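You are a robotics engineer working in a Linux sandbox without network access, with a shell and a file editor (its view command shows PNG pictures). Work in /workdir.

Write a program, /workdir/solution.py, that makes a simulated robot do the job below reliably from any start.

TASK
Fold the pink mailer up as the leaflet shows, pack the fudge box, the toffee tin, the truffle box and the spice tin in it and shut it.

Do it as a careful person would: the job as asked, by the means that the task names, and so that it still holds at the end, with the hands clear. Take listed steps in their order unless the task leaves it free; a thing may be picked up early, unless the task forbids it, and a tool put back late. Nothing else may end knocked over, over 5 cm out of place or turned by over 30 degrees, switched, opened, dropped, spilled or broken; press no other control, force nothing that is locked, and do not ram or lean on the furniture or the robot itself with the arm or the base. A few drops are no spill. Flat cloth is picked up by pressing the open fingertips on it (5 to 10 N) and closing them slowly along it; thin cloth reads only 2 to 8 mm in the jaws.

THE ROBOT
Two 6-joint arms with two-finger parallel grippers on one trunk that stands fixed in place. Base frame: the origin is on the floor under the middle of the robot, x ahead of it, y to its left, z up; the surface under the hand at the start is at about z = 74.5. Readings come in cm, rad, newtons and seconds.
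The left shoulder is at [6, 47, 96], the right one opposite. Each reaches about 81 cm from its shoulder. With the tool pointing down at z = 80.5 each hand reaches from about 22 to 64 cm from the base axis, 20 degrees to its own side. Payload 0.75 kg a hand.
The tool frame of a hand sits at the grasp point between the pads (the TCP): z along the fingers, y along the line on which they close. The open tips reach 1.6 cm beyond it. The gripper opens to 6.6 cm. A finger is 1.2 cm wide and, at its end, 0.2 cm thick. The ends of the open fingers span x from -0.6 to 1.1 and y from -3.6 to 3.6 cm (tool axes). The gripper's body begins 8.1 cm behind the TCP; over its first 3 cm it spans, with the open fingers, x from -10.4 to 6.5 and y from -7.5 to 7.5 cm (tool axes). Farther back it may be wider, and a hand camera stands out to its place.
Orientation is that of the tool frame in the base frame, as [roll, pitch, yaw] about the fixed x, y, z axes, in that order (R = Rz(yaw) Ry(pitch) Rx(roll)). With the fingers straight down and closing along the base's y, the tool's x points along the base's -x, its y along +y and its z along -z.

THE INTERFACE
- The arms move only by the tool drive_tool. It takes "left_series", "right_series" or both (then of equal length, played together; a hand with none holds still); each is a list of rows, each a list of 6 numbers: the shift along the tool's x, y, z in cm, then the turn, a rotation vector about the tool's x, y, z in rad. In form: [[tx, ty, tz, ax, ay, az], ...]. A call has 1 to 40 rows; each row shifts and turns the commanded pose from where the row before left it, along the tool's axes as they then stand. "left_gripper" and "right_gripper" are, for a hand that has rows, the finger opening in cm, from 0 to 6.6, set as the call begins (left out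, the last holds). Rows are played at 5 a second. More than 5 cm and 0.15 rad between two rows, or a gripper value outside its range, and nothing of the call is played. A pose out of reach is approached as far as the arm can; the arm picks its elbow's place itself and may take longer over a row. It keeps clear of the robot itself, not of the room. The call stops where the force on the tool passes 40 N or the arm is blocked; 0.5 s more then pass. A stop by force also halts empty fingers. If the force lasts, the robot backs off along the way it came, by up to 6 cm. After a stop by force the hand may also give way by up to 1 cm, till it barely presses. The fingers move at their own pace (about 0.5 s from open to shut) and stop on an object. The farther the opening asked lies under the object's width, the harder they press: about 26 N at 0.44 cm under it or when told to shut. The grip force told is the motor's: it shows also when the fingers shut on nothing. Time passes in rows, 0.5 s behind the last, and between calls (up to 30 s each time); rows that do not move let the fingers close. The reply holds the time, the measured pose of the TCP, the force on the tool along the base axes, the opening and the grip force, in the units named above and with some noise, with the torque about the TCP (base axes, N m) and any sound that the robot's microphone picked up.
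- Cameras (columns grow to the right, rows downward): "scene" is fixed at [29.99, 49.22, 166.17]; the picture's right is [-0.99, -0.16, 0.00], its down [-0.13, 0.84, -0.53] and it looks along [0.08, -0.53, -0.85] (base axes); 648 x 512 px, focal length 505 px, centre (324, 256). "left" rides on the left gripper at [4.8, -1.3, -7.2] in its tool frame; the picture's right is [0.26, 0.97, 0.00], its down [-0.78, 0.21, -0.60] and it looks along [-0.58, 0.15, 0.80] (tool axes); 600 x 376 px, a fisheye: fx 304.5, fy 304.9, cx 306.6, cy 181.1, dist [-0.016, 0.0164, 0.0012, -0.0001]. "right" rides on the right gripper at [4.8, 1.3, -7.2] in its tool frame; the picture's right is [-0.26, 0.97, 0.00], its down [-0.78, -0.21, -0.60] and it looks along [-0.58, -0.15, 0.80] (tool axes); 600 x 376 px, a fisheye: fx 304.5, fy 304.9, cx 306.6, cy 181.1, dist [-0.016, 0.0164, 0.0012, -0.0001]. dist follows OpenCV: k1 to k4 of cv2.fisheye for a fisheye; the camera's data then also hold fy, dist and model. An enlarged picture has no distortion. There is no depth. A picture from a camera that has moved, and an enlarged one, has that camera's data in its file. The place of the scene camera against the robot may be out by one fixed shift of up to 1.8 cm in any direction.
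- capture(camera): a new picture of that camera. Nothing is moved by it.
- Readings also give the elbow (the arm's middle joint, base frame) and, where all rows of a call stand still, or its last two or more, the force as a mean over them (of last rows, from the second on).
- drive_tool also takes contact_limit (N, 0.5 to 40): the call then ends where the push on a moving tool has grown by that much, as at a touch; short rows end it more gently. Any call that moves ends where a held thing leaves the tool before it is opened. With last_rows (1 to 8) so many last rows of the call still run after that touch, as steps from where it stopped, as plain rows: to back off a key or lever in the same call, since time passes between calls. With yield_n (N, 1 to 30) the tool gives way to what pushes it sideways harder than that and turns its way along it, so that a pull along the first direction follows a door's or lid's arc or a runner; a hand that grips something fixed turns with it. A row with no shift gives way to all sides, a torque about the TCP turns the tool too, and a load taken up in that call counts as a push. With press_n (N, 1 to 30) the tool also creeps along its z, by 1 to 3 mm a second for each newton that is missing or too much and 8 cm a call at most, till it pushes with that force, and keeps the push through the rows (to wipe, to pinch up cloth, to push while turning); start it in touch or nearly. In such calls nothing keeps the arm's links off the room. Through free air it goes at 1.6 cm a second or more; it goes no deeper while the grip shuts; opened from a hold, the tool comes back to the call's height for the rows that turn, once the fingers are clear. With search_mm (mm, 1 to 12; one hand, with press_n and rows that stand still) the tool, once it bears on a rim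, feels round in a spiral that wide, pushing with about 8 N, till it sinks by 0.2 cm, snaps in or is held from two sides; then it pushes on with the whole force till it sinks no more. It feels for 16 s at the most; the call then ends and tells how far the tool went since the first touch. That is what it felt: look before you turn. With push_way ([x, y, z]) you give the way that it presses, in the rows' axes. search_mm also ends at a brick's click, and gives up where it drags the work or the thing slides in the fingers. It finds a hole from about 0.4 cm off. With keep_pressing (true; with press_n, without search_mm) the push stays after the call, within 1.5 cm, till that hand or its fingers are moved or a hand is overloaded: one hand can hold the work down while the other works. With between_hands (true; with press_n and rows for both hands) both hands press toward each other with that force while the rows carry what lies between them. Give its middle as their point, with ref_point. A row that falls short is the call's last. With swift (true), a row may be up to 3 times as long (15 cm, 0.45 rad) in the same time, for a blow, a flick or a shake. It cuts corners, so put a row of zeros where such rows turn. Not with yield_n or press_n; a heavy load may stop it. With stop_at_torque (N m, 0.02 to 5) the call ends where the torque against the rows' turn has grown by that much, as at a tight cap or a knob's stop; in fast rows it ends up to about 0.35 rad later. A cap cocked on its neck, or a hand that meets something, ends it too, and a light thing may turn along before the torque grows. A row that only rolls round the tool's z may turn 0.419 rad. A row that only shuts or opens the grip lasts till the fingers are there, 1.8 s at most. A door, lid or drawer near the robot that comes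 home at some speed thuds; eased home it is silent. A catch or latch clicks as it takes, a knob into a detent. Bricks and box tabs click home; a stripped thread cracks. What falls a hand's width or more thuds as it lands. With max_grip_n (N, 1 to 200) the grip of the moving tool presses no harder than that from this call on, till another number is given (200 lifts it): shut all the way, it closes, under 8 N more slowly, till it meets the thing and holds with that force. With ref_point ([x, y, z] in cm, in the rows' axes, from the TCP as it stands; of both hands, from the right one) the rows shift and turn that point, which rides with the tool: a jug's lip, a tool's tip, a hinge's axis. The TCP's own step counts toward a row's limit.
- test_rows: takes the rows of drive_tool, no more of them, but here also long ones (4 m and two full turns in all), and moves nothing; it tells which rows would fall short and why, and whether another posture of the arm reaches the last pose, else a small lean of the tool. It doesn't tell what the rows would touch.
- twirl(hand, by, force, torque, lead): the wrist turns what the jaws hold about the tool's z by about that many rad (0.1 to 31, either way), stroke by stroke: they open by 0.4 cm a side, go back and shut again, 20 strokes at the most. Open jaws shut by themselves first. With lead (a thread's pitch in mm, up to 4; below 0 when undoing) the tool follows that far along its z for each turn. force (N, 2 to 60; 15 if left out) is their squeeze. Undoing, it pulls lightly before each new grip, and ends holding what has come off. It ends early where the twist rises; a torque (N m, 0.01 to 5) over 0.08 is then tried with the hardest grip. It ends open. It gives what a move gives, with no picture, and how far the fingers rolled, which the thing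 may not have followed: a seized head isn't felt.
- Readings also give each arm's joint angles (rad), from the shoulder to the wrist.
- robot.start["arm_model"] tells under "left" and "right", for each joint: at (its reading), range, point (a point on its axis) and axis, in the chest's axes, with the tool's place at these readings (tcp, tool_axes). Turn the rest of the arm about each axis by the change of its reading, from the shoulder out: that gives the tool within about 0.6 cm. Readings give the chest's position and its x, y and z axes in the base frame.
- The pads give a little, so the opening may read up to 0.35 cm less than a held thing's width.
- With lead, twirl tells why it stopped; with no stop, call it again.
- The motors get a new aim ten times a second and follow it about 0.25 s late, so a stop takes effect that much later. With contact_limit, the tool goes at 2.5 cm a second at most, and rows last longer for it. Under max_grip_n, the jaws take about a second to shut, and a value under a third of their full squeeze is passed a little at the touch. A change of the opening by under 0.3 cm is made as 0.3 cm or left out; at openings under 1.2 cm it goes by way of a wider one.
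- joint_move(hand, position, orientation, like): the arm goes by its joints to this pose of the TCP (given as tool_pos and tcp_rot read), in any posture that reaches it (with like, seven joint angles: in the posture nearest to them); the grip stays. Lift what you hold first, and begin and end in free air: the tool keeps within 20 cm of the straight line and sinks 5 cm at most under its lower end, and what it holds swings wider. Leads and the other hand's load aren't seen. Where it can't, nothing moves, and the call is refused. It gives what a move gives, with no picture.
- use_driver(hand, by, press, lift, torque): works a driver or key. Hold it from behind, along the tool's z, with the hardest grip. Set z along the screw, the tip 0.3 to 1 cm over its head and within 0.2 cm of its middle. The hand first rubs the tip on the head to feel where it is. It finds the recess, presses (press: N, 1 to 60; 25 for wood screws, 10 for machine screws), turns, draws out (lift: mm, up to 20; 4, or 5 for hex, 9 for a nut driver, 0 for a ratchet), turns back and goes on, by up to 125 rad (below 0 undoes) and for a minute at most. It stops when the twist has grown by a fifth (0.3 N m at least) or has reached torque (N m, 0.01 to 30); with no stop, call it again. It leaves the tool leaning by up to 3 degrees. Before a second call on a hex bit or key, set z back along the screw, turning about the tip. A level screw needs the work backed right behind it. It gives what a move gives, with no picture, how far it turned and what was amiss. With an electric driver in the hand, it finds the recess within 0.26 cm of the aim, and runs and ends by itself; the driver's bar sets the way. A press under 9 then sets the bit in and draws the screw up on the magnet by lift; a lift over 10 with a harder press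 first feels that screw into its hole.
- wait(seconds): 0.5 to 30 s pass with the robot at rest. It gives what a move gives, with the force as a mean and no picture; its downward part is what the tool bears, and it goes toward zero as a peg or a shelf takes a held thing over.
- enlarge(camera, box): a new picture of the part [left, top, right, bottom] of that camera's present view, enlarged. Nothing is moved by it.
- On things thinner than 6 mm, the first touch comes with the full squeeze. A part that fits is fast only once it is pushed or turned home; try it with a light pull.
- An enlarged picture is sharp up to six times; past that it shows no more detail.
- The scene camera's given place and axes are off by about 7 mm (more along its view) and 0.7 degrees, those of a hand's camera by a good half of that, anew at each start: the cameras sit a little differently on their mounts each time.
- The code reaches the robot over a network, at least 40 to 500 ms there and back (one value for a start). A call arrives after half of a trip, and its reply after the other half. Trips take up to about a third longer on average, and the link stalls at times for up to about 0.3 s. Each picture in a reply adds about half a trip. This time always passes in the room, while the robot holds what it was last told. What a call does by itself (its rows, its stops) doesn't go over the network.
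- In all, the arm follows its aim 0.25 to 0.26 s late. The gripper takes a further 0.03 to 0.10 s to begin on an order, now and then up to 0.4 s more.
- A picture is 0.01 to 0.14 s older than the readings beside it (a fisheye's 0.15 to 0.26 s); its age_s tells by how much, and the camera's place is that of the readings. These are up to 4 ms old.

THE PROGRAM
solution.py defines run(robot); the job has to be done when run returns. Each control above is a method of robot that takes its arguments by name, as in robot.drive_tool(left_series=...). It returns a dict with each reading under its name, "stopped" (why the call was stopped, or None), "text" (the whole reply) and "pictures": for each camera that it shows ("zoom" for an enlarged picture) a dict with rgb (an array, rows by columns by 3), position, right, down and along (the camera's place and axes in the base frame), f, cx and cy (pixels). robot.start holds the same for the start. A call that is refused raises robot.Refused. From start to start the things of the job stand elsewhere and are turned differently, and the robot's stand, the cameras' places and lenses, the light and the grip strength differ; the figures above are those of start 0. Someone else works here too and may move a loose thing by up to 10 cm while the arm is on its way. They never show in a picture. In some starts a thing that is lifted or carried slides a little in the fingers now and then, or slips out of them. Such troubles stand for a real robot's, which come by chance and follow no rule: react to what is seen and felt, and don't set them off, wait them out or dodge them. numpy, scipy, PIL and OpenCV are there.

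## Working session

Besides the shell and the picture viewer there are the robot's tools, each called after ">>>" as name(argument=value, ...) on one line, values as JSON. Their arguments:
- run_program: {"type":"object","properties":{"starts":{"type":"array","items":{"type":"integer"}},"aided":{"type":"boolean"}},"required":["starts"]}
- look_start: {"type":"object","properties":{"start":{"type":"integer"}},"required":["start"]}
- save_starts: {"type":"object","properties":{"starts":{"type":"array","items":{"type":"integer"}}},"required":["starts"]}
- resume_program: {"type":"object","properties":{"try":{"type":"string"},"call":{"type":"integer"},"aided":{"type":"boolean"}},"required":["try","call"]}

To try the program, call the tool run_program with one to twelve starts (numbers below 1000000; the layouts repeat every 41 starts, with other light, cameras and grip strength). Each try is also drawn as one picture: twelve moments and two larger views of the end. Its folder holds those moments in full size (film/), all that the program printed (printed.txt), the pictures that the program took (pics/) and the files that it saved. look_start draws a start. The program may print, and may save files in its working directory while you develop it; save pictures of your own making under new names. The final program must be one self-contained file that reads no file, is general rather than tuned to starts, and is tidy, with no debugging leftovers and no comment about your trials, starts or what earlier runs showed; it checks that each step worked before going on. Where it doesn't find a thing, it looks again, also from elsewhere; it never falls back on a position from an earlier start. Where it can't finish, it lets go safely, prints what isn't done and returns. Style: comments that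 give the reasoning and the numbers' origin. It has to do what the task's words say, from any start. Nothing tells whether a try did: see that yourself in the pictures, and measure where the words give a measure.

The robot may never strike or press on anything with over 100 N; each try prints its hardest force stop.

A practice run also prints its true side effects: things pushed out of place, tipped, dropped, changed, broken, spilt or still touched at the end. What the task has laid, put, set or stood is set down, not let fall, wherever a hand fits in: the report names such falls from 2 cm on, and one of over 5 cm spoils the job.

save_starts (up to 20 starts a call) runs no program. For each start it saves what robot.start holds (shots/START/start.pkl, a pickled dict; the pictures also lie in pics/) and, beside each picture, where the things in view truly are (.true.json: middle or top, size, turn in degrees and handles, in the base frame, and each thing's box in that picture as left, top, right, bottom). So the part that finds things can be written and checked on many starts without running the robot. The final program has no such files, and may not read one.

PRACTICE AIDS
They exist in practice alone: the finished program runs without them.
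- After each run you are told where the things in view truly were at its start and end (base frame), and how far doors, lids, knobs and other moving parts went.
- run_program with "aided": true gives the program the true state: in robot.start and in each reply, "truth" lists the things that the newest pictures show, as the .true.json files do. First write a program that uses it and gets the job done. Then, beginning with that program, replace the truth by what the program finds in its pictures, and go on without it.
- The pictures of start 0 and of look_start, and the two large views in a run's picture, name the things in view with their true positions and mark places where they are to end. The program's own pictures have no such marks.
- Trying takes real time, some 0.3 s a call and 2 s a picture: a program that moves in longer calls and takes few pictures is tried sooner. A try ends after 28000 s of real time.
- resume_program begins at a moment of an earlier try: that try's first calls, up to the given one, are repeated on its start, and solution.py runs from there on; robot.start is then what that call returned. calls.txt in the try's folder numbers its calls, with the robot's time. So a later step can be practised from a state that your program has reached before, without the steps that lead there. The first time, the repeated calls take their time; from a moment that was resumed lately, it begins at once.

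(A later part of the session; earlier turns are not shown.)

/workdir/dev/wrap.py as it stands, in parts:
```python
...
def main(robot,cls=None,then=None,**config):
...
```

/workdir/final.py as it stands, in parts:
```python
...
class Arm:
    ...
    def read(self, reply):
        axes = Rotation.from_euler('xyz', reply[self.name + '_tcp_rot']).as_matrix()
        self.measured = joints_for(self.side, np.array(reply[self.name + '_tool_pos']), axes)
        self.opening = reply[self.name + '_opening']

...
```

```bash
cd /workdir; cat src/2_vision.py dev/wrap.py tools/dry.py tools/build.sh
```

```text
# ------------------------------------------------------------------------- seeing the mailer

class View:
    """A picture of a hand camera, prepared for finding the card in it."""

    def __init__(self, arm, picture, other):
        self.arm, self.joints, self.picture = arm, arm.measured.copy(), picture
        self.place(arm.errors)
        smooth = cv2.GaussianBlur(picture['rgb'].astype(np.float32), (0, 0), 0.8)
        self.logs = np.log(smooth + 25)         # ratios of colours hardly change with the light
        self.pinkness, self.brightness = self.logs @ np.float32((1, -2, 1)), self.logs.mean(2)
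        self.free = self.uncovered(other) & (smooth.max(2) > 12)
        red, green, blue = smooth.transpose(2, 0, 1)
        hue = (0.36 * (red - green) - (green - blue)) / (np.ptp(smooth, axis=2) + 10)    # card > 0 > wood
        self.votes = cv2.resize(np.clip(5 * hue, -1, 1) * self.free, None, fx=0.25, fy=0.25, interpolation=cv2.INTER_AREA)

    def place(self, errors):
        """Sets the camera's pose for these errors of the six joints and of the camera's mount."""
        q = self.joints + errors[:6]
        position, axes = pose_of(self.arm.side, q)
        self.eye = position + axes @ (self.arm.mount[0] + errors[6:9])
        self.axes = axes @ matrix_of(errors[9:]) @ self.arm.mount[1]
        self.twists = np.r_[joint_twists(self.arm.side, q), twists(axes.T), twists(axes.T, self.eye)]

    def project(self, points):
        lens, local = self.picture, (points - self.eye) @ self.axes
        across = np.maximum(np.hypot(local[..., 0], local[..., 1]), 1e-9)
        angle = np.minimum(np.arctan2(across, local[..., 2]), 1.8)
        scale = angle * np.polyval([*lens['dist'][::-1], 1], angle ** 2) / across
        return local[..., :2] * scale[..., None] * (lens['f'], lens['fy']) + (lens['cx'] - 0.5, lens['cy'] - 0.5)

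    def uncovered(self, other):
        """Marks the pixels that neither the hand's own fingers nor the other arm cover."""
        covered = np.zeros(self.pinkness.shape, np.uint8)
        ring = np.array([(x, y, z) for x, y, z in itertools.product((-1, 0, 1), repeat=3) if x or y or z])
        ring = ring / np.linalg.norm(ring, axis=1)[:, None]
        own, far = (arm_balls(arm.side, arm.q[None], arm.opening) for arm in (self.arm, other))
        groups = [(own[0][0, :12], own[1][:12] + 0.1), (own[0][0, 12:24], own[1][12:24] + 0.1)]
        groups += [(far[0][0, i:i + 1], far[1][i:i + 1] + 0.5) for i in range(len(far[1]))]
        for centres, radii in groups:
            if ((centres - self.eye) @ self.axes[:, 2]).max() > 2:
                pixels = self.project(centres[:, None] + radii[:, None, None] * ring).reshape(-1, 2)
                cv2.fillConvexPoly(covered, cv2.convexHull(pixels.astype(np.int32)), 1)
        return cv2.dilate(covered, np.ones((7, 7), np.uint8)) == 0

    def sample(self, image, pixels, order=1):
        return map_coordinates(image, [pixels[..., 1], pixels[..., 0]], order=order, mode='constant')

    def overlap(self, frames):
        """Pink pixels less wooden ones in the silhouette of the panels."""
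        turns, shifts = frames
        points = np.einsum('nij,nj->ni', turns[OUTLINE_PANEL, :, :2], OUTLINE_POINT) + shifts[OUTLINE_PANEL]
        silhouette = np.zeros(self.votes.shape, np.uint8)
        for outline in np.split((self.project(points) * 4 - 6).astype(np.int32), OUTLINE_STARTS):
            cv2.fillPoly(silhouette, [outline], 1, shift=4)
        return float((self.votes * silhouette).sum())

    def depths(self, frames, points):
        """For each panel the share of the way to each point at which the ray meets it, else infinity."""
        turns, shifts = frames
        eyes = np.einsum('ki,kij->kj', self.eye - shifts, turns)[:, None]
        rays = (points - self.eye) @ turns
        share = (CARD / 2 - eyes[..., 2]) / np.where(rays[..., 2] == 0, 1e-9, rays[..., 2])
        met = panel_at(eyes[..., :2] + share[..., None] * rays[..., :2]) == np.arange(len(NAMES))[:, None]
        return np.where(met & (share > 0), share, np.inf)

    def edges(self, mailer):
        """The cut edges and sharp creases in sight, each on the face that its panel shows."""
        frames = turns, shifts = mailer.frames()
        folds = np.abs(np.r_[90, mailer.vector()[3:]])
        chosen = np.flatnonzero(folds[EDGE_CREASE] > 35)
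        panel = EDGE_PANEL[chosen]
        faces = np.einsum('ki,ki->k', self.eye - shifts, turns[:, :, 2]) > CARD / 2
        points = np.einsum('nij,nj->ni', turns[panel], np.c_[EDGE_POINT[chosen], CARD * faces[panel]]) + shifts[panel]
        pixels = self.project(points)
        seen = self.sample(self.free, pixels, 0) & ((points[:, 0] > SLAB_FACE + 0.5) | (points[:, 2] > SLAB_TOP))
        chosen, panel, points, pixels = chosen[seen], panel[seen], points[seen], pixels[seen]
        depths = self.depths(frames, points)
        depths[panel, np.arange(len(panel))] = np.inf
        seen = depths.min(0, initial=np.inf) > 0.996
        chosen, panel, points, pixels = chosen[seen], panel[seen], points[seen], pixels[seen]
        along, out = (np.einsum('nij,nj->ni', turns[panel, :, :2], way[chosen]) for way in (EDGE_ALONG, EDGE_OUT))
        tangent = self.project(points + 0.1 * along) - pixels
        length = np.maximum(np.linalg.norm(tangent, axis=1), 1e-6)
        normals = tangent[:, ::-1] * (1, -1) / length[:, None]
        widths = ((self.project(points + 0.1 * out) - pixels) * normals).sum(1)
        normals *= np.where(widths < 0, -1, 1)[:, None]
        sideways = np.cross(points - self.eye, along)
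        sideways *= (0.5 * np.sign((sideways * out).sum(1)) / np.linalg.norm(sideways, axis=1))[:, None]
        bare = np.isinf(self.depths(frames, points + sideways).min(0, initial=np.inf))
        weights = np.minimum(length, 1.2) * np.where(EDGE_CREASE[chosen] > 0, np.where(bare, 0.7, 0.3), 1)
        return Edges(panel, points, pixels, normals, bare, weights * np.clip(np.abs(widths) / 0.25, 0.3, 1))

    def evidence(self, edges, reach):
        """How much the picture looks like each edge, from 0 to 1, at whole pixels up to reach off it."""
        steps = np.arange(-reach - 1.5, reach + 1.6)
        pixels = edges.pixels[:, None] + steps[:, None] * edges.normals[:, None]
        pinkness, brightness, free = (self.sample(image, pixels, order) for image, order in
                                      ((self.pinkness, 1), (self.brightness, 1), (self.free, 0)))
        drop = (pinkness[:, :-3] - pinkness[:, 3:]) / 0.12
        step = np.abs(brightness[:, :-3] - brightness[:, 3:]) / 0.15
        strength = np.where(edges.bare[:, None], drop, np.maximum(drop, step)).clip(0)
        return strength / np.sqrt(1 + strength ** 2) * free[:, :-3] * free[:, 3:] * (pinkness[:, :-3] > -0.04)

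    def support(self, mailer):
        """Grows with each edge of this mailer that is there, and falls with each that is missing."""
        edges = self.edges(mailer)
        return (edges.weights * ((self.evidence(edges, 2) * (0.85, 0.96, 1, 0.96, 0.85)).max(1) - 0.4)).sum()

    def measure(self, mailer, reach):
        """Offsets of the edges found from those expected, weights, and their rates per mailer and camera error."""
        edges = self.edges(mailer)
        evidence = self.evidence(edges, reach + 1)
        steps, rows = np.arange(-reach - 1, reach + 2), np.arange(len(evidence))
        best = 1 + (evidence * np.exp(-0.25 * (steps / reach) ** 2))[:, 1:-1].argmax(1)
        before, peak, after = (evidence[rows, best + shift] for shift in (-1, 0, 1))
        offsets = steps[best] + np.clip(0.5 * (before - after) / np.minimum(before - 2 * peak + after, -1e-6), -1, 1)
        moved = self.project(edges.points[:, None] + 0.01 * np.eye(3)) - edges.pixels[:, None]
        rates = 100 * np.einsum('nij,nj->ni', moved, edges.normals)
        rates = np.c_[rates, np.cross(edges.points, rates)]
        moves = np.c_[np.ones((len(rows), 3)), MOVES_WITH[edges.panel, 1:]]
        weights = edges.weights * np.clip(2 * peak - 0.5, 0, 1)
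        return offsets, weights, rates @ mailer.twists().T * moves, -rates @ self.twists.T, edges.weights.sum()


def search(score, start, steps, rounds=3):
    """Climbs the score along each coordinate, with the steps halved from round to round."""
    best, value = np.array(start, float), score(np.array(start, float))
    for scale in 0.5 ** np.arange(rounds):
        for _ in range(12):
            trials = [best + sign * scale * step for step in np.diag(steps)[np.array(steps) > 0] for sign in (1, -1)]
            values = [score(trial) for trial in trials]
            if max(values) <= value:
                break
            best, value = trials[int(np.argmax(values))], max(values)
    return best


def locate(views, mailer, shift, turn):
    """The mailer put where its silhouette covers the pink best, within this shift and turn."""
    turns, shifts = panel_frames(mailer.angles)

    def score(pose):
        axes = rot(Z, pose[2])
        return sum(view.overlap((axes @ turns, shifts @ axes.T + (pose[0], pose[1], TABLE))) for view in views)

    shifted, turned = (step * np.arange(-(span // step), span // step + 1) for span, step in ((shift, 3), (turn, 12)))
    grid = mailer.vector()[:3] + np.array(list(itertools.product(shifted, shifted, turned)))
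    starts = grid[np.argsort([-score(pose) for pose in grid])[:3]]
    return Mailer(*max((search(score, start, (1.5, 1.5, 6), 4) for start in starts), key=score), mailer.angles)


# The estimate is one vector: the mailer's place and angles, then twelve errors of each arm.
MAILER_SIZE = 3 + len(CREASES)
ARM_ERRORS = np.r_[np.radians([0.5, 0.5, 0.5, 1.5, 1.5, 2.5]), 0.3, 0.3, 0.3, np.radians([0.35, 0.35, 0.35])]
VIEW_ERRORS = np.r_[0.07, 0.07, 0.07, np.radians([0.25, 0.25, 0.25])]     # what the arm's errors leave unexplained


def errors_of(side):
    return slice(MAILER_SIZE + 12 * (side < 0), MAILER_SIZE + 12 * (side < 0) + 12)


def fit(views, guess, mean, covariance, reaches=(10, 7, 5, 3, 3)):
    """Draws the model's edges onto those in the pictures, looking less far in each round.

    Returns the estimate, its covariance and the share of the edges in sight that were found.
    """
    size, total = len(mean), len(mean) + 6 * len(views)
    prior = np.diag(np.r_[np.zeros(size), np.tile(VIEW_ERRORS ** -2, len(views))])
    prior[:size, :size] = np.linalg.inv(covariance)
    estimate, mean = (np.r_[vector, np.zeros(total - size)] for vector in (guess, mean))

    def place_views():
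        for i, view in enumerate(views):
            view.place(estimate[errors_of(view.arm.side)] + np.r_[np.zeros(6), estimate[size + 6 * i:size + 6 * i + 6]])

    for reach in reaches:
        place_views()
        mailer, parts = Mailer.from_vector(estimate[:MAILER_SIZE]), []
        for i, view in enumerate(views):
            offsets, weights, by_mailer, by_camera, in_sight = view.measure(mailer, reach)
            rates = np.zeros((len(offsets), total))
            rates[:, :MAILER_SIZE], rates[:, errors_of(view.arm.side)] = by_mailer, by_camera
            rates[:, size + 6 * i:size + 6 * i + 6] = by_camera[:, 6:]
            parts.append((offsets, weights, rates, [in_sight]))
        offsets, weights, rates, in_sight = (np.concatenate(part) for part in zip(*parts))
        change, noise = np.zeros(total), max(0.7, reach / 5)
        for tolerance in (3, 3, 1.5, 1, 1):
            # Neighbouring samples share their errors, so about six of them count as one.
            trust = weights / (1 + ((offsets - rates @ change) / (noise * tolerance)) ** 2) / (6 * noise ** 2)
            information = rates.T @ (rates * trust[:, None]) + prior
            change = np.linalg.solve(information, rates.T @ (trust * offsets) + prior @ (mean - estimate))
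        estimate = estimate + change
    place_views()
    found = weights[np.abs(offsets - rates @ change) < 1.5].sum() / (in_sight.sum() + 20)
    return estimate[:size], np.linalg.inv(information)[:size, :size], found


def refine(views, mailer, errors, spreads, reaches=(10, 7, 5, 3, 3)):
    """The mailer fitted with the arms' errors known, and the share of its edges that were found."""
    mean = np.r_[mailer.vector(), errors]
    spread = np.r_[2.0, 2.0, 8.0, [spreads.get(name, 2.5) for name in CREASES], np.full(len(errors), 1e-6)]
    estimate, _, found = fit(views, mean, mean, np.diag(spread ** 2), reaches)
    return Mailer.from_vector(estimate[:MAILER_SIZE]), found


def likeness(views, mailer):
    frames = mailer.frames()
    return sum(view.support(mailer) + 0.1 * view.overlap(frames) for view in views)


def interpret(views, before, hopes, errors, lost):
    """The mailer that explains the views best, whether or not the creases in hopes went as hoped."""
    spreads, results = dict.fromkeys(hopes, 12.0), []
    for mailer in (before.folded(hopes), before)[:1 + bool(hopes)]:
        mailer = locate(views, mailer, *((12, 180) if lost else (0, 0)))
        mailer, _ = refine(views, mailer, errors, spreads)
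        for name in hopes:
            trials = [mailer.folded({name: angle}) for angle in (mailer.angles[name], *range(-6, 125, 3))]
            mailer = max(trials, key=lambda trial: likeness(views, trial) - 0.05 * abs(trial.angles[name] - mailer.angles[name]))
        results.append(refine(views, mailer, errors, spreads, (5, 3, 3)))
    return max(results, key=lambda result: likeness(views, result[0]))
"""development wrapper: logging, truth, resume, dry runs"""
import sys,os,re,pickle,time,traceback,importlib.util,shutil,numpy as np,cv2
sys.path.insert(0,'/workdir')
import final as F
from final import X,Y,Z,Mailer
np.set_printoptions(precision=1,suppress=True,linewidth=200)
LONG={'outer wall':'outer','wall top':'top','inner wall':'inner','lid wing':'wing','front wall':'front','back wall':'back','tuck flap':'flap'}
def cname(n):
    n=n[12:]
    if n in LONG or n=='lid': return LONG.get(n,n)
    s,_,r=n.partition(' '); return s+' '+LONG.get(r,r)
AB={n:(n[0].upper()+{'outer':'O','top':'T','inner':'I','back ear':'B','front ear':'F','wing':'W'}[n.split(' ',1)[1]] if ' ' in n else n) for n in F.CREASES}
def true_mailer(truth,base):
    ang=dict(base.angles); pose=base.vector()[:3]; seen=set(); tilt=0
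    for t in truth:
        if t['name']=='pink mailer': pose=[*t['centre'][:2],base.yaw+(t['yaw']+90-base.yaw+180)%360-180]; seen.add('pose'); tilt=t.get('tilt',0)
        elif 'now' in t and cname(t['name']) in ang: ang[cname(t['name'])]=t['now']; seen.add(cname(t['name']))
    m=Mailer(*pose,ang); m.seen=seen; m.tilt=tilt; return m
def fmt(m,ref=None):
    s=f"[{m.origin[0]:.1f},{m.origin[1]:.1f},{m.yaw:.0f}{' TILT%d'%m.tilt if getattr(m,'tilt',0) else ''}] "
    return s+' '.join(f"{AB[n]}={a:.0f}{'' if n in getattr(m,'seen',[n]) else '?'}" for n,a in m.angles.items() if (abs(a)>2 if ref is None else abs(a-ref.angles[n])>2.5))
class Proxy:
    def __init__(s,robot): s.r=robot; s.start=robot.start; s.Refused=getattr(robot,'Refused',None); s.n=0; s.truth=[]; s.last=robot.start
    def __getattr__(s,name):
        def call(**k):
            r=getattr(s.r,name)(**k); s.n+=1; s.last=r
            if name in('capture','enlarge'): s.truth=s.truth+list(r.get('truth') or [])
            else:
                s.truth=[]; extra=[l for l in r['text'].split('\n') if l and not re.match(r'(stops so far|clock|left_|right_|chest|left joints|right joints)',l)]
                if extra: print('   NOTE',s.n,[x[:110] for x in extra])
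            return r
        return call
class Dev(F.Job):
    PEEK=(); TRUTH=True; DRY=False; STOP=None; LOOKS=999; VERBOSE=False; ITEMS_TRUE=True
    def save(s):
        if not s.DRY: pickle.dump((s.robot.n,{k:v for k,v in s.__dict__.items() if k!='robot'},s.robot.last),open(f"/workdir/dev/st/{s.robot.last['clock']}_{os.getpid()}.pkl",'wb'))
    def log(s,kind,**k):
        if not s.DRY: pickle.dump(k,open(f'{kind}{s.robot.n:03d}.pkl','wb'))
    def view(s,arm):
        if s.DRY: return None
        v=super().view(arm); v.args=dict(arm=pickle.dumps(arm),other=pickle.dumps(s.other(arm)),pic={**v.picture,'rgb':cv2.imencode('.png',v.picture['rgb'])[1]}); s.recent=getattr(s,'recent',[])[-13:]+[v.args]; return v
    def calibrate(s):
        if s.DRY: s.mailer=s.robot.r.mailer; s.room.note_leaflet(s.mailer); return
        super().calibrate(); s.log('cal',views=s.recent,truth=s.robot.start.get('truth')); s.recent=[]
        print('calibrated',s.robot.n,s.robot.last['clock'],s.mailer.vector()[:3],fmt(true_mailer(s.robot.start.get('truth') or [],s.mailer)))
        for a in s.arms: print('  ',np.degrees(a.errors[:6]),a.errors[6:9],'lag',(a.lag*1e3).astype(int).tolist())
    def anchor(s,arm):
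        if s.DRY: return
        b=(arm.measured-arm.commanded)*1e3; super().anchor(arm); print('   anchor',arm.name,b.astype(int),((arm.measured-arm.commanded)*1e3).astype(int))
    def true_items(s,items):
        T={t['name']:t for t in s.known+s.robot.truth}; s.known=list(T.values())
        for i in items:
            t=T[i.name]; i.top=np.array(t['centre'])+Z*i.size[2]/2; i.yaw=t['yaw']
    def find_items(s,views):
        s.known=list(s.robot.start.get('truth') or [])
        if not s.DRY: s.log('survey',views=[v.args for a in s.arms for v in views[a]],truth=s.known+s.robot.truth)
        s.true_items(s.room.items)
    def find_item(s,arm,item):
        s.retire({arm:F.viewpoint(arm,item.top,24,10,20)}); v=s.view(arm)
        if v: s.log('item',views=[v.args],truth=s.robot.truth,name=item.name)
        s.true_items([item])
    def interpret(s,views,errors):
        if s.DRY:
            s.mailer=s.mailer.folded(s.hopes); return s.mailer,1
        T=true_mailer(s.robot.truth,s.mailer.folded(s.hopes)); s.log('look',views=[v.args for v in views],before=s.mailer,hopes=s.hopes,errors=errors,truth=T,raw=s.robot.truth)
        t0=time.process_time(); m,f=super().interpret(views,errors); dt=time.process_time()-t0
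        if not s.robot.truth: print(f" {s.robot.n} t{s.robot.last['clock']:.0f}",fmt(m,s.mailer),f'{f:.2f}'); return m,f
        bad=fmt(m,T).split('] ')[1]; d=m.vector()[:3]-T.vector()[:3]
        print(f" {s.robot.n} t{s.robot.last['clock']:.0f}",fmt(T,s.mailer),f'| vis {d} {f:.2f} {bad}')
        if not s.TRUTH: return m,f
        m,f=F.refine(views,T,errors,{n:.5 for n in T.seen},(5,3,3)); return m,1
    def look(s,holder=None):
        super().look(holder); s.recent=[]
        if holder is None:
            s.save(); Dev.LOOKS-=1
            if Dev.LOOKS<=0: raise SystemExit
    def plan(s,*a,**k):
        p=super().plan(*a,**k); s.costs=getattr(s,'costs',[])+[f'{p.arm.name[0]}{p.cost:.1f}']
        if s.VERBOSE and p.cost>s.VERBOSE: s.explain(p,a[2],k.get('bare',4),k.get('beside'))
        return p
    def explain(s,p,shapes,bare,beside):
        st=p.stroke; arm=p.arm; q=F.joints_for(arm.side,*s.mailer.tool_pose(st.points,st.axes,st.tips)); o=s.other(arm); R=[]
        oq=F.joints_for(o.side,*p.holder.pose(s.mailer,0)) if p.holder else beside if beside is not None else F.joints_for(o.side,*s.parking(o)); ob,orr=F.arm_balls(o.side,oq[None],0)
        for i in range(len(q)):
            c,r=F.arm_balls(arm.side,q[i:i+1],st.grips[i]); own=np.r_[F.hand_balls(arm.side,st.grips[i])[:,:3],np.full((6,3),99)]
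            card=s.mailer.folded(shapes[min(i,len(shapes)-1)]).gap(c)[0]+9*(np.linalg.norm(own-st.tips[i],axis=1)<bare)-r; fx=s.fixed_gap(arm,q[i:i+1],c)[0]-r; m=np.minimum(q[i]-F.JOINT_LOW,F.JOINT_HIGH-q[i])
            R.append((card.min(),card.argmin(),fx.min(),fx.argmin(),12*m.min(),m.argmin()+1,F.ball_gap(c,r,ob[0],orr)[0],0))
        R=np.array(R); print('    ?',arm.name,*[f'{n} {R[:,j].min():.1f}@{R[:,j].argmin()}/{R[R[:,j].argmin(),j+1]:.0f}' for n,j in(('card',0),('fixed',2),('joint',4),('other',6))],p.holder and f'hold {p.holder.points[0]} {s.rate(o,[p.holder],shapes,2.2,2)[0]}')
    def until(s,done,move,failure,tries=5):
        def logged():
            s.costs=[]
            s.ops=[]
            try: move()
            except F.Setback:
                if s.DRY: print('   at',[f.name for f in traceback.extract_tb(sys.exc_info()[2])][1:]); 
                raise
            finally: print(s.ops[0] if s.ops else move.__name__,s.attempt,*s.costs,end=': ')
        super().until(done,logged,failure,tries)
    def play(s,paths,*a,**k):
        r=super().play(paths,*a,**k); stack=[f.name for f in traceback.extract_stack()]
        if not s.DRY and 'travel' not in stack and stack.count('play')==1 and any(n in stack for n in s.PEEK): s.peek(stack[-2],paths)
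        return r
    def peek(s,tag,arms,rad=14):
        c=s.scene; P=s.mailer.to_base((0,0,4)); q=(P-c['position'])@np.c_[c['right'],c['down'],c['along']]; x,y=np.array([c['cx'],c['cy']])+c['f']*q[:2]/q[2]; w=rad*c['f']/q[2]
        s.robot.enlarge(camera='scene',box=[int(v) for v in(max(0,x-1.26*w),max(0,y-w),min(648,x+1.26*w),min(512,y+w))])
        T=true_mailer(s.robot.truth,s.mailer)
        print('    ',s.robot.n,tag,*[f"{a.name[0]}{s.mailer.axes.T@(a.pose()[0]+a.pose()[1]@F.tip()-s.mailer.origin)}g{a.opening:.1f}" for a in arms],fmt(T,s.mailer))
def named(n):
    def op(s,*a,**k):
        s.ops=getattr(s,'ops',[])+[n]; return getattr(F.Job,n)(s,*a,**k)
    setattr(Dev,n,op)
for n in 'pry tilt_by sweep_plan bend_back drag bend_front_plan fold_ear lift_side turn lock_at_slab lock_second_side pack_item fold_wings crease_flap press_wings_in tuck_flap press_lid'.split(): named(n)
def main(robot,cls=None,then=None,**config):
    cls=cls or Dev
    for k,v in config.items(): setattr(Dev,k,v)
    p=Proxy(robot)
    if robot.start['clock']>0:
        D='/workdir/dev/st/'; C=[pickle.load(open(D+f,'rb')) for f in os.listdir(D) if abs(robot.start['clock']-float(f.split('_')[0]))<3]
        dist=lambda c:sum(np.abs(c[1][h].measured-F.joints_for(sd,np.array(robot.start[h+'_tool_pos']),F.Rotation.from_euler('xyz',robot.start[h+'_tcp_rot']).as_matrix())).sum() for h,sd in(('left',1),('right',-1)))+.01*abs(c[2]['clock']-robot.start['clock'])
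        c=min(C,key=dist); job=cls.__new__(cls); job.__dict__.update(c[1]); job.robot=p; p.n=c[0]; print('resumed',c[0],round(dist(c),3),job.stage,fmt(job.mailer))
    else: job=cls(p); job.stage='calibrate'; job.scene={k:v for k,v in robot.start['pictures']['scene'].items() if k!='rgb'}
    if not Dev.DRY: shutil.copy('/workdir/final.py','final_used.txt')
    S=F.Job.STAGES
    try:
        if then: return then(job)
        for stage in S[S.index(job.stage):]:
            job.stage=stage
            if stage!='calibrate': job.save()
            if stage==Dev.STOP: break
            getattr(job,stage)()
        print('END',p.n,p.last['clock'])
    except SystemExit: pass
    except (F.GiveUp,F.Setback) as e: print('GAVE UP',e); job.recover()
    return job
import sys,json,glob,pickle,time; from wrap import *
class Mock:
    Refused=ZeroDivisionError
    def __init__(s,k):
        s.start=pickle.load(open(f'/workdir/shots/{k}/start.pkl','rb')); T={}
        for f in glob.glob(f'/workdir/shots/{k}/pics/*.true.json'):
            d=json.load(open(f)); d=d if isinstance(d,list) else d.get('things',d)
            for t in d: T[t['name']]=t
        s.start['truth']=list(T.values()); s.mailer=true_mailer(s.start['truth'],Mailer(0,0,0)); s.clock=0
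        s.pose={h:(np.array(s.start[h+'_tool_pos']),F.Rotation.from_euler('xyz',s.start[h+'_tcp_rot']).as_matrix()) for h in('left','right')}; s.g=dict(left=6.6,right=6.6); s.job=None
    def reply(s):
        r=dict(clock=round(s.clock,1),stopped=None,text='')
        for h,(p,R) in s.pose.items(): r[h+'_tool_pos']=p; r[h+'_tcp_rot']=F.Rotation.from_matrix(R).as_euler('xyz'); r[h+'_opening']=max(s.g[h],s.width[h])
        return r
    width=dict(left=.25,right=.25)
    def drive_tool(s,**k):
        for h in s.pose:
            for row in k.get(h+'_series',[]):
                assert np.linalg.norm(row[:3])<5 and np.linalg.norm(row[3:])<.15
                p,R=s.pose[h]; s.pose[h]=(p+R@row[:3],R@F.matrix_of(row[3:])); n=len(k[h+'_series'])
            s.g[h]=k.get(h+'_gripper',s.g[h])
        s.clock+=n*.2+.8; return s.reply()
    def joint_move(s,**k): return s.reply()
class D(Dev):
    def check_load(s,arm,item): pass
for k in sys.argv[1:]:
    t=time.time(); print('==',k); main(Mock(int(k)),D,DRY=True,VERBOSE=1.5); print(f' cpu {time.time()-t:.0f}')
#!/bin/bash
cd /workdir; cat src/[0-9]_*.py > final.py
```

```bash
cd /workdir; tools/build.sh; mkdir -p dev/st; rm -f dev/st/*; cat > tools/stub.sh <<'E'
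#!/bin/bash
# usage: stub.sh "config kwargs"
cd /workdir; tools/build.sh
cat > solution.py <<EOF
import sys; sys.path.insert(0,'/workdir/dev')
for m in ('final','wrap'): sys.modules.pop(m,None)
from wrap import *
def run(robot): main(robot,$1)
EOF
E
chmod +x tools/stub.sh; tools/stub.sh "STOP='settle',VERBOSE=2.5"; cat solution.py; cat tools/mont.py; cat dev/show.py
```

```text
import sys; sys.path.insert(0,'/workdir/dev')
for m in ('final','wrap'): sys.modules.pop(m,None)
from wrap import *
def run(robot): main(robot,STOP='settle',VERBOSE=2.5)
import sys, cv2, numpy as np, glob, os
# usage: mont.py run cols scale patterns...   (run: 'last' or number)
run=sys.argv[1]; cols=int(sys.argv[2]); sc=float(sys.argv[3])
ds=sorted(glob.glob('/workdir/runs/*'))
d=ds[-1] if run=='last' else [x for x in ds if os.path.basename(x).startswith(run)][-1]
fs=[]
for p in sys.argv[4:]: fs+=sorted(glob.glob(f'{d}/pics/{p}*.png')) or sorted(glob.glob(f'{d}/{p}*.png'))
ims=[]
for f in fs:
    a=cv2.imread(f); a=cv2.resize(a,None,fx=sc,fy=sc,interpolation=cv2.INTER_AREA if sc<1 else cv2.INTER_CUBIC)
    cv2.putText(a,os.path.basename(f)[:-4],(3,14),0,.5,(0,255,0),1); ims.append(a)
rows=[]
for k in range(0,len(ims),cols):
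    r=ims[k:k+cols]; h=max(a.shape[0] for a in r)
    rows.append(np.hstack([np.pad(a,((0,h-a.shape[0]),(0,0),(0,0))) for a in r]))
w=max(r.shape[1] for r in rows)
cv2.imwrite('/workdir/pics/a.png',np.vstack([np.pad(r,((0,0),(0,w-r.shape[1]),(0,0))) for r in rows]))
print(d,len(ims))
import cv2, numpy as np
def overlay(view,mailer,sc=1,col=None):
    im=np.ascontiguousarray(view.picture['rgb'][:,:,::-1]).copy(); im[~view.free]=im[~view.free]//2+np.uint8([60,0,0])
    im=cv2.resize(im,None,fx=sc,fy=sc,interpolation=cv2.INTER_CUBIC)
    e=view.edges(mailer)
    for p,b in zip(e.pixels,e.bare): cv2.circle(im,tuple(int(x) for x in((p+.5)*sc-.5)*4),4,col or((0,160,0) if b else (255,0,0)),-1,cv2.LINE_AA,2)
    return im
def sheet(ims,cols,name='/workdir/pics/a.png',sc=1):
    h=max(a.shape[0] for a in ims); w=max(a.shape[1] for a in ims)
    ims=[np.pad(a,((0,h-a.shape[0]),(0,w-a.shape[1]),(0,0))) for a in ims]+[np.zeros((h,w,3),np.uint8)]*(-len(ims)%cols)
    im=np.vstack([np.hstack(ims[i:i+cols]) for i in range(0,len(ims),cols)])
    cv2.imwrite(name,cv2.resize(im,None,fx=sc,fy=sc,interpolation=cv2.INTER_AREA))
```

>>> run_program(starts=[5], aided=true)

```text
start 5: the program crashed; ended at 34 s after 22 calls; force stops 0; side effects: none; picture: runs/108_start5/film.png
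truly, at the start (base frame, cm): pink mailer middle [33.4, -2.4, 74.6], turned -93.0 degrees; fudge box middle [41.5, 40.4, 76.3], turned 143.0 degrees; pink mailer inside top [33.8, -2.4, 74.8], turned -93.0 degrees; toffee tin middle [35.6, 33.6, 76.3], turned 132.0 degrees; truffle box middle [34.4, -45.9, 76.3], turned 6.0 degrees; spice tin middle [34.0, -36.9, 76.3], turned -5.0 degrees; pink mailer left outer wall middle [34.2, 9.8, 74.6], turned to -0.0 degrees (shut 90.0, open 0.0); pink mailer left wall top middle [34.4, 13.1, 74.6], turned to 0.0 degrees (shut 90.0, open 0.0); pink mailer left inner wall middle [34.6, 16.2, 74.6], turned to 0.0 degrees (shut 90.0, open 0.0); pink mailer left front ear middle [25.7, 9.6, 74.6], turned to -0.0 degrees (shut 90.0, open 0.0); pink mailer left back ear middle [42.5, 8.6, 74.6], turned to 0.0 degrees (shut 90.0, open 0.0); pink mailer right inner wall middle [32.3, -21.0, 74.6], turned to 0.0 degrees (shut 90.0, open 0.0); pink mailer right wall top middle [32.5, -17.8, 74.6], turned to 0.0 degrees (shut 90.0, open 0.0); pink mailer front wall middle [24.9, -1.9, 74.6], turned to 0.0 degrees (shut 90.0, open 0.0); pink mailer back wall middle [42.0, -2.9, 74.6], turned to -0.0 degrees (shut 90.0, open 0.0); pink mailer right outer wall middle [32.7, -14.6, 74.6], turned to -0.0 degrees (shut 90.0, open 0.0)
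truly, at the end (base frame, cm): pink mailer middle [33.4, -2.4, 74.6], turned -93.0 degrees; fudge box middle [41.5, 40.4, 76.3], turned 143.0 degrees; pink mailer inside top [33.8, -2.4, 74.8], turned -93.0 degrees; toffee tin middle [35.6, 33.6, 76.3], turned 132.0 degrees; truffle box middle [34.4, -45.9, 76.3], turned 6.0 degrees; spice tin middle [34.0, -36.9, 76.3], turned -5.0 degrees; pink mailer left inner wall middle [34.6, 16.2, 74.6], turned to 0.0 degrees (shut 90.0, open 0.0); pink mailer right inner wall middle [32.3, -21.0, 74.6], turned to 0.0 degrees (shut 90.0, open 0.0); pink mailer left wall top middle [34.4, 13.1, 74.6], turned to 0.0 degrees (shut 90.0, open 0.0); pink mailer right wall top middle [32.5, -17.8, 74.6], turned to 0.0 degrees (shut 90.0, open 0.0); pink mailer left outer wall middle [34.2, 9.8, 74.6], turned to -0.0 degrees (shut 90.0, open 0.0); pink mailer right back ear middle [41.1, -14.4, 74.6], turned to 0.0 degrees (shut 90.0, open 0.0); pink mailer left back ear middle [42.5, 8.6, 74.6], turned to 0.0 degrees (shut 90.0, open 0.0); pink mailer right outer wall middle [32.7, -14.6, 74.6], turned to -0.0 degrees (shut 90.0, open 0.0); pink mailer left front ear middle [25.7, 9.6, 74.6], turned to -0.0 degrees (shut 90.0, open 0.0); pink mailer right lid wing middle [49.8, -13.7, 74.6], turned to 0.0 degrees (shut 90.0, open 0.0)
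truly, parts that move: pink mailer left outer wall turns from 90 (shut) to 0 (open) degrees: -0 at the start, -0 to -0 on the way, -0 at the end; pink mailer left wall top turns from 90 (shut) to 0 (open) degrees: 0 at the start, 0 to 0 on the way, 0 at the end; pink mailer left inner wall turns from 90 (shut) to 0 (open) degrees: 0 at the start, 0 to 0 on the way, 0 at the end; pink mailer left front ear turns from 90 (shut) to 0 (open) degrees: -0 at the start, -0 to -0 on the way, -0 at the end; pink mailer left back ear turns from 90 (shut) to 0 (open) degrees: 0 at the start, 0 to 0 on the way, 0 at the end; pink mailer right inner wall turns from 90 (shut) to 0 (open) degrees: 0 at the start, 0 to 0 on the way, 0 at the end; pink mailer right wall top turns from 90 (shut) to 0 (open) degrees: 0 at the start, 0 to 0 on the way, 0 at the end; pink mailer front wall turns from 90 (shut) to 0 (open) degrees: 0 at the start, 0 to 0 on the way, 0 at the end
   anchor right [  7 -10   9 -24  10  30] [  4   3   7  19   8 -15]
Traceback (most recent call last):
  File "solution.py", line 4, in run
    def run(robot): main(robot,STOP='settle',VERBOSE=2.5)
                    ~~~~^^^^^^^^^^^^^^^^^^^^^^^^^^^^^^^^^
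  File "/workdir/dev/wrap.py", line 130, in main
    getattr(job,stage)()
    ~~~~~~~~~~~~~~~~~~^^
  File "/workdir/dev/wrap.py", line 45, in calibrate
    print('calibrated',s.robot.n,s.robot.last['clock'],s.mailer.vector()[:3],fmt(true_mailer(s.robot.start.get('truth') or [],s.mailer)))
                                 ~~~~~~~~~~~~^^^^^^^^^
KeyError: 'clock'
```

```bash
cd /workdir; python3 - <<'E'
p='dev/wrap.py'; s=open(p).read()
s=s.replace("s.n+=1; s.last=r\n","s.n+=1; s.last={'clock':r.get('clock',s.last['clock'])}\n").replace("s.last=robot.start","s.last={'clock':robot.start['clock']}")
open(p,'w').write(s)
E
ls runs/108_start5 runs/108_start5/pics; cat runs/108_start5/calls.txt | cut -c1-150 | head -30; python3 tools/mont.py last 4 0.5 ""
```

```text
runs/108_start5:
cal022.pkl
calls.txt
film
film.png
final_used.txt
pics
printed.txt
solution.py

runs/108_start5/pics:
000_left.json
000_left.png
000_right.json
000_right.png
000_scene.json
000_scene.png
002_left.json
002_left.png
003_right.json
003_right.png
006_left.json
006_left.png
007_right.json
007_right.png
011_left.json
011_left.png
012_right.json
012_right.png
014_left.json
014_left.png
015_right.json
015_right.png
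019_left.json
019_left.png
020_right.json
020_right.png
022_left.json
022_left.png
023_right.json
023_right.png
026_left.json
026_left.png
027_right.json
027_right.png
1 1.4 s drive_tool
2 1.6 s capture
3 2.1 s capture
4 5.3 s drive_tool
5 5.5 s capture
6 6.0 s capture
7 11.6 s drive_tool
8 12.5 s joint_move
9 12.7 s capture
10 13.2 s capture
11 16.2 s drive_tool
12 16.4 s capture
13 16.9 s capture
14 24.8 s drive_tool
15 25.0 s capture
16 25.5 s capture
17 28.1 s drive_tool
18 28.3 s capture
19 28.8 s capture
20 33.3 s drive_tool
21 33.5 s capture
22 34.0 s capture
/workdir/runs/108_start5 17
```

View /workdir/pics/a.png

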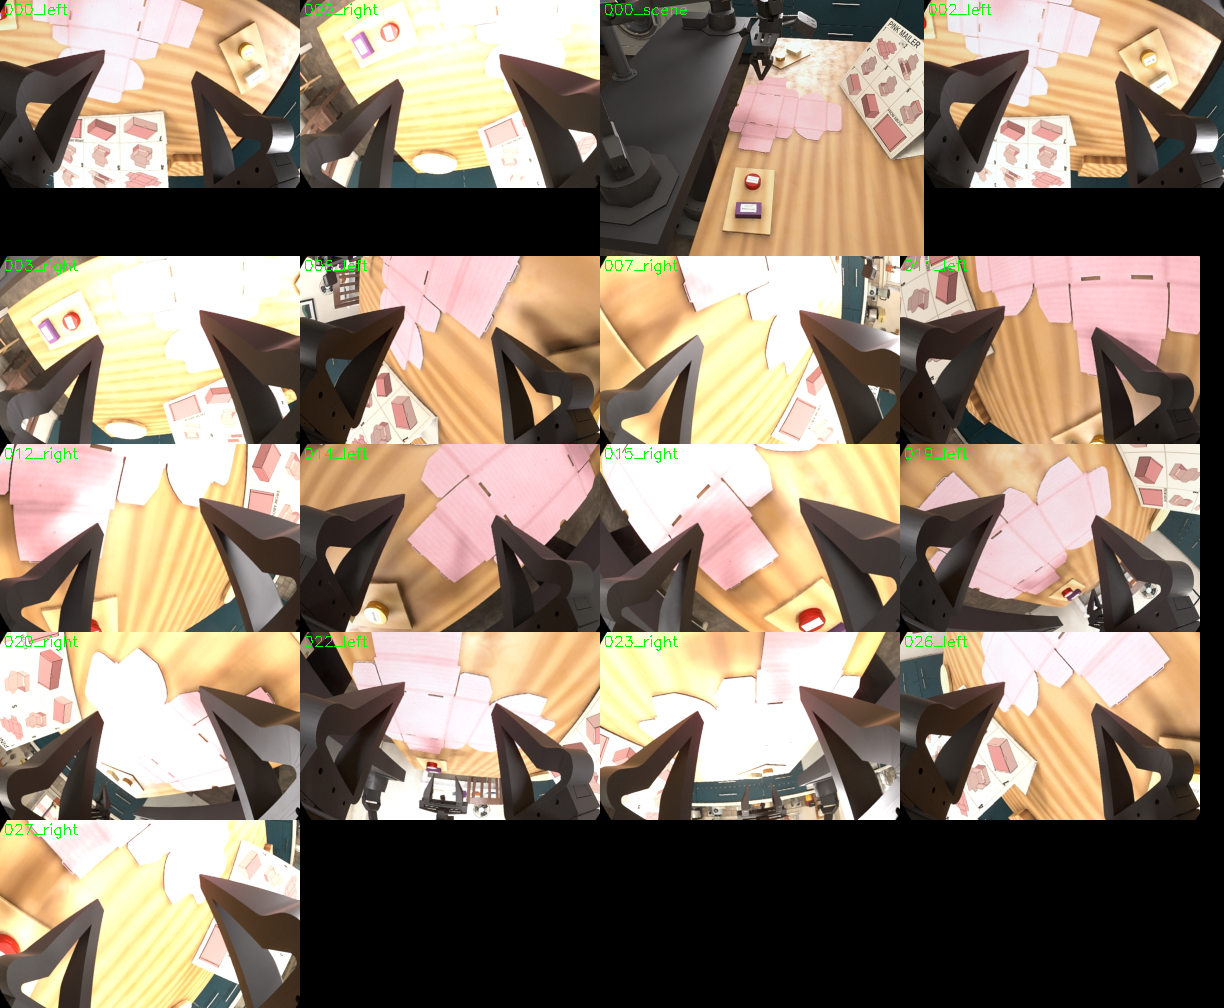

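>>> run_program(starts=[5], aided=true)

```text
start 5: the program ran to its end; ended at 157 s after 94 calls; force stops 0; side effects: none; picture: runs/109_start5/film.png
truly, at the start (base frame, cm): pink mailer middle [33.4, -2.4, 74.6], turned -93.0 degrees; fudge box middle [41.5, 40.4, 76.3], turned 143.0 degrees; pink mailer inside top [33.8, -2.4, 74.8], turned -93.0 degrees; toffee tin middle [35.6, 33.6, 76.3], turned 132.0 degrees; truffle box middle [34.4, -45.9, 76.3], turned 6.0 degrees; spice tin middle [34.0, -36.9, 76.3], turned -5.0 degrees; pink mailer left outer wall middle [34.2, 9.8, 74.6], turned to -0.0 degrees (shut 90.0, open 0.0); pink mailer left wall top middle [34.4, 13.1, 74.6], turned to 0.0 degrees (shut 90.0, open 0.0); pink mailer left inner wall middle [34.6, 16.2, 74.6], turned to 0.0 degrees (shut 90.0, open 0.0); pink mailer left front ear middle [25.7, 9.6, 74.6], turned to -0.0 degrees (shut 90.0, open 0.0); pink mailer left back ear middle [42.5, 8.6, 74.6], turned to 0.0 degrees (shut 90.0, open 0.0); pink mailer right inner wall middle [32.3, -21.0, 74.6], turned to 0.0 degrees (shut 90.0, open 0.0); pink mailer right wall top middle [32.5, -17.8, 74.6], turned to 0.0 degrees (shut 90.0, open 0.0); pink mailer front wall middle [24.9, -1.9, 74.6], turned to 0.0 degrees (shut 90.0, open 0.0); pink mailer back wall middle [42.0, -2.9, 74.6], turned to -0.0 degrees (shut 90.0, open 0.0); pink mailer right outer wall middle [32.7, -14.6, 74.6], turned to -0.0 degrees (shut 90.0, open 0.0)
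truly, at the end (base frame, cm): pink mailer middle [33.2, -2.4, 74.7], turned -94.0 degrees; fudge box middle [41.5, 40.4, 76.3], turned 143.0 degrees; pink mailer inside top [33.5, -2.4, 74.8], turned -94.0 degrees; toffee tin middle [35.6, 33.6, 76.3], turned 132.0 degrees; truffle box middle [34.4, -45.9, 76.3], turned 6.0 degrees; spice tin middle [34.0, -36.9, 76.3], turned -5.0 degrees; pink mailer right front ear middle [24.0, -13.3, 74.7], turned to 0.0 degrees (shut 90.0, open 0.0); pink mailer left front ear middle [25.5, 9.6, 74.7], turned to 1.2 degrees (shut 90.0, open 0.0); pink mailer right wall top middle [32.1, -17.8, 74.7], turned to -0.0 degrees (shut 90.0, open 0.0); pink mailer right inner wall middle [31.9, -21.0, 74.7], turned to -0.0 degrees (shut 90.0, open 0.0); pink mailer right outer wall middle [32.4, -14.6, 74.7], turned to 0.1 degrees (shut 90.0, open 0.0); pink mailer left wall top middle [34.2, 13.1, 74.7], turned to -0.3 degrees (shut 90.0, open 0.0); pink mailer left outer wall middle [33.9, 9.8, 74.7], turned to 0.0 degrees (shut 90.0, open 0.0); pink mailer left inner wall middle [34.4, 16.2, 74.7], turned to 0.3 degrees (shut 90.0, open 0.0); pink mailer front wall middle [24.6, -1.8, 74.7], turned to -0.0 degrees (shut 90.0, open 0.0); pink mailer right back ear middle [40.8, -14.4, 74.7], turned to 1.2 degrees (shut 90.0, open 0.0)
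truly, parts that move: pink mailer left outer wall turns from 90 (shut) to 0 (open) degrees: -0 at the start, -0.1 to -0 on the way, 0 at the end; pink mailer left wall top turns from 90 (shut) to 0 (open) degrees: 0 at the start, -0.3 to 0 on the way, -0.3 at the end; pink mailer left inner wall turns from 90 (shut) to 0 (open) degrees: 0 at the start, 0 to 0.4 on the way, 0.3 at the end; pink mailer left front ear turns from 90 (shut) to 0 (open) degrees: -0 at the start, -0 to 1.2 on the way, 1.2 at the end; pink mailer left back ear turns from 90 (shut) to 0 (open) degrees: 0 at the start, 0 to 1.3 on the way, 1.3 at the end; pink mailer right inner wall turns from 90 (shut) to 0 (open) degrees: 0 at the start, 0 to 0 on the way, -0 at the end; pink mailer right wall top turns from 90 (shut) to 0 (open) degrees: 0 at the start, 0 to 0 on the way, -0 at the end; pink mailer front wall turns from 90 (shut) to 0 (open) degrees: 0 at the start, 0 to 0 on the way, -0 at the end
   anchor right [  6 -12  10 -34   8  40] [  2   2   7 -17   2  17]
calibrated 22 33.4 [33.7 -2.5 -3.8] [33.4,-2.4,-3] 
   [-0.5 -0.3  0.4  0.2 -2.2  3.6] [ 0.1  0.1 -0.4] lag [[-2, -15, -7, -6, -2, 1], [3, 19, 8, -3, 7, 7]]
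   [-0.5 -0.  -0.   1.3 -0.3 -0.5] [-0.2  0.4  0.8] lag [[-3, 0, -4, -8, -1, 4], [2, 33, 7, 0, 3, 6]]
pry 0 l0.4 r0.5:  41 t64 [33.4,-2.5,-4] LW=18? | vis [ 0.2 -0.   0. ] 0.67 LW=-1
    ? left card 3.5@4/19 fixed 8.2@1/39 joint -0.2@6/4 other 8.6@6/0 hold [ 1.  -3.   0.3] [0.1]
tilt_by 1 l21.5: Trying again: no room for the move
 48 t72 [33.4,-2.5,-4] back=2? lid=10? | vis [ 0.1 -0.   0.1] 0.67 back=-1 lid=2 LW=-0
    ? left card 3.3@6/19 fixed 8.2@1/39 joint -0.4@6/4 other 7.2@6/0 hold [ 1.  -3.   0.3] [0.2]
tilt_by 2 l21.8: Trying again: no room for the move
 55 t81 [33.4,-2.5,-4] back=2? lid=10? | vis [ 0.1 -0.   0. ] 0.63 back=-1 lid=1 LW=0
    ? left card 3.3@4/19 fixed 8.2@1/39 joint -0.4@6/4 other 7.2@6/0 hold [ 1.  -3.   0.3] [0.2]
tilt_by 3 l21.8: Trying again: no room for the move
 62 t90 [33.4,-2.5,-4] back=2? lid=10? | vis [ 0.1 -0.   0.1] 0.68 back=-1 lid=2 LW=-1
    ? left card 3.4@7/19 fixed 8.2@1/39 joint -0.4@6/4 other 8.4@6/0 hold [ 1.  -3.   0.3] [0.2]
tilt_by 4 l21.7: Trying again: no room for the move
 69 t99 [33.4,-2.5,-4] back=2? lid=10? | vis [0.1 0.  0.1] 0.67 back=-1 lid=2 LW=-1
    ? left card 3.3@5/19 fixed 8.1@1/39 joint -0.4@6/4 other 7.2@6/0 hold [ 1.  -3.   0.3] [0.2]
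tilt_by 5 l21.7: Trying again: no room for the move
 76 t108 [33.4,-2.5,-4] back=2? lid=10? | vis [0.2 0.  0.1] 0.61 back=-1 lid=2 LW=-1
    ? left card -1.0@3/9 fixed 3.1@1/39 joint 0.2@2/2 other 19.8@11/0 hold [  2.  -17.5   0.3] [0.4]
sweep_plan 6 l2.8 r1.3:  85 t132 [33.2,-2.4,-4] back=39? lid=11? | vis [ 0.1  0.1 -0.1] 0.60 back=-0 lid=1 RW=-3
bend_back 0 l2.0 r1.9:  94 t156 [33.2,-2.4,-4] back=72? | vis [0.1 0.  0.1] 0.59 back=-0 lid=1
END 94 156.4
```

```bash
cd /workdir; cat tools/py; cat > /tmp/a.py <<'E'
from wrap import *
d=pickle.load(open('/workdir/runs/109_start5/look041.pkl','rb'))
print([t['name'].replace('pink mailer ','') for t in d['raw']])
E
tools/py /tmp/a.py; sed -n 23,42p runs/109_start5/calls.txt | tr '\n' ';'; grep -n "def truth" -A14 dev/job.py dev/arm.py | head -60
```

```text
#!/bin/bash
cd /workdir; PYTHONPATH=/workdir/dev:$PYTHONPATH python3 "$@"
['pink mailer', 'fudge box', 'inside', 'toffee tin', 'truffle box', 'spice tin', 'left front ear', 'right wall top', 'right inner wall', 'right front ear', 'right outer wall', 'left wall top', 'left inner wall', 'left outer wall', 'right back ear', 'front wall', 'pink mailer', 'fudge box', 'inside', 'toffee tin', 'truffle box', 'spice tin', 'left front ear', 'right wall top', 'right inner wall', 'right front ear', 'right outer wall', 'left wall top', 'left inner wall', 'left outer wall', 'right back ear', 'front wall']
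23 36.9 s drive_tool;24 37.1 s capture;25 37.4 s capture;26 40.5 s drive_tool;27 40.7 s capture;28 41.0 s capture;29 44.6 s drive_tool;30 46.6 s drive_tool;31 47.6 s drive_tool;32 49.1 s drive_tool;33 50.8 s drive_tool;34 52.5 s drive_tool;35 53.5 s drive_tool;36 56.9 s drive_tool;37 58.2 s drive_tool;38 60.1 s drive_tool;39 63.6 s drive_tool;40 63.8 s capture;41 64.2 s capture;42 66.2 s drive_tool;
```

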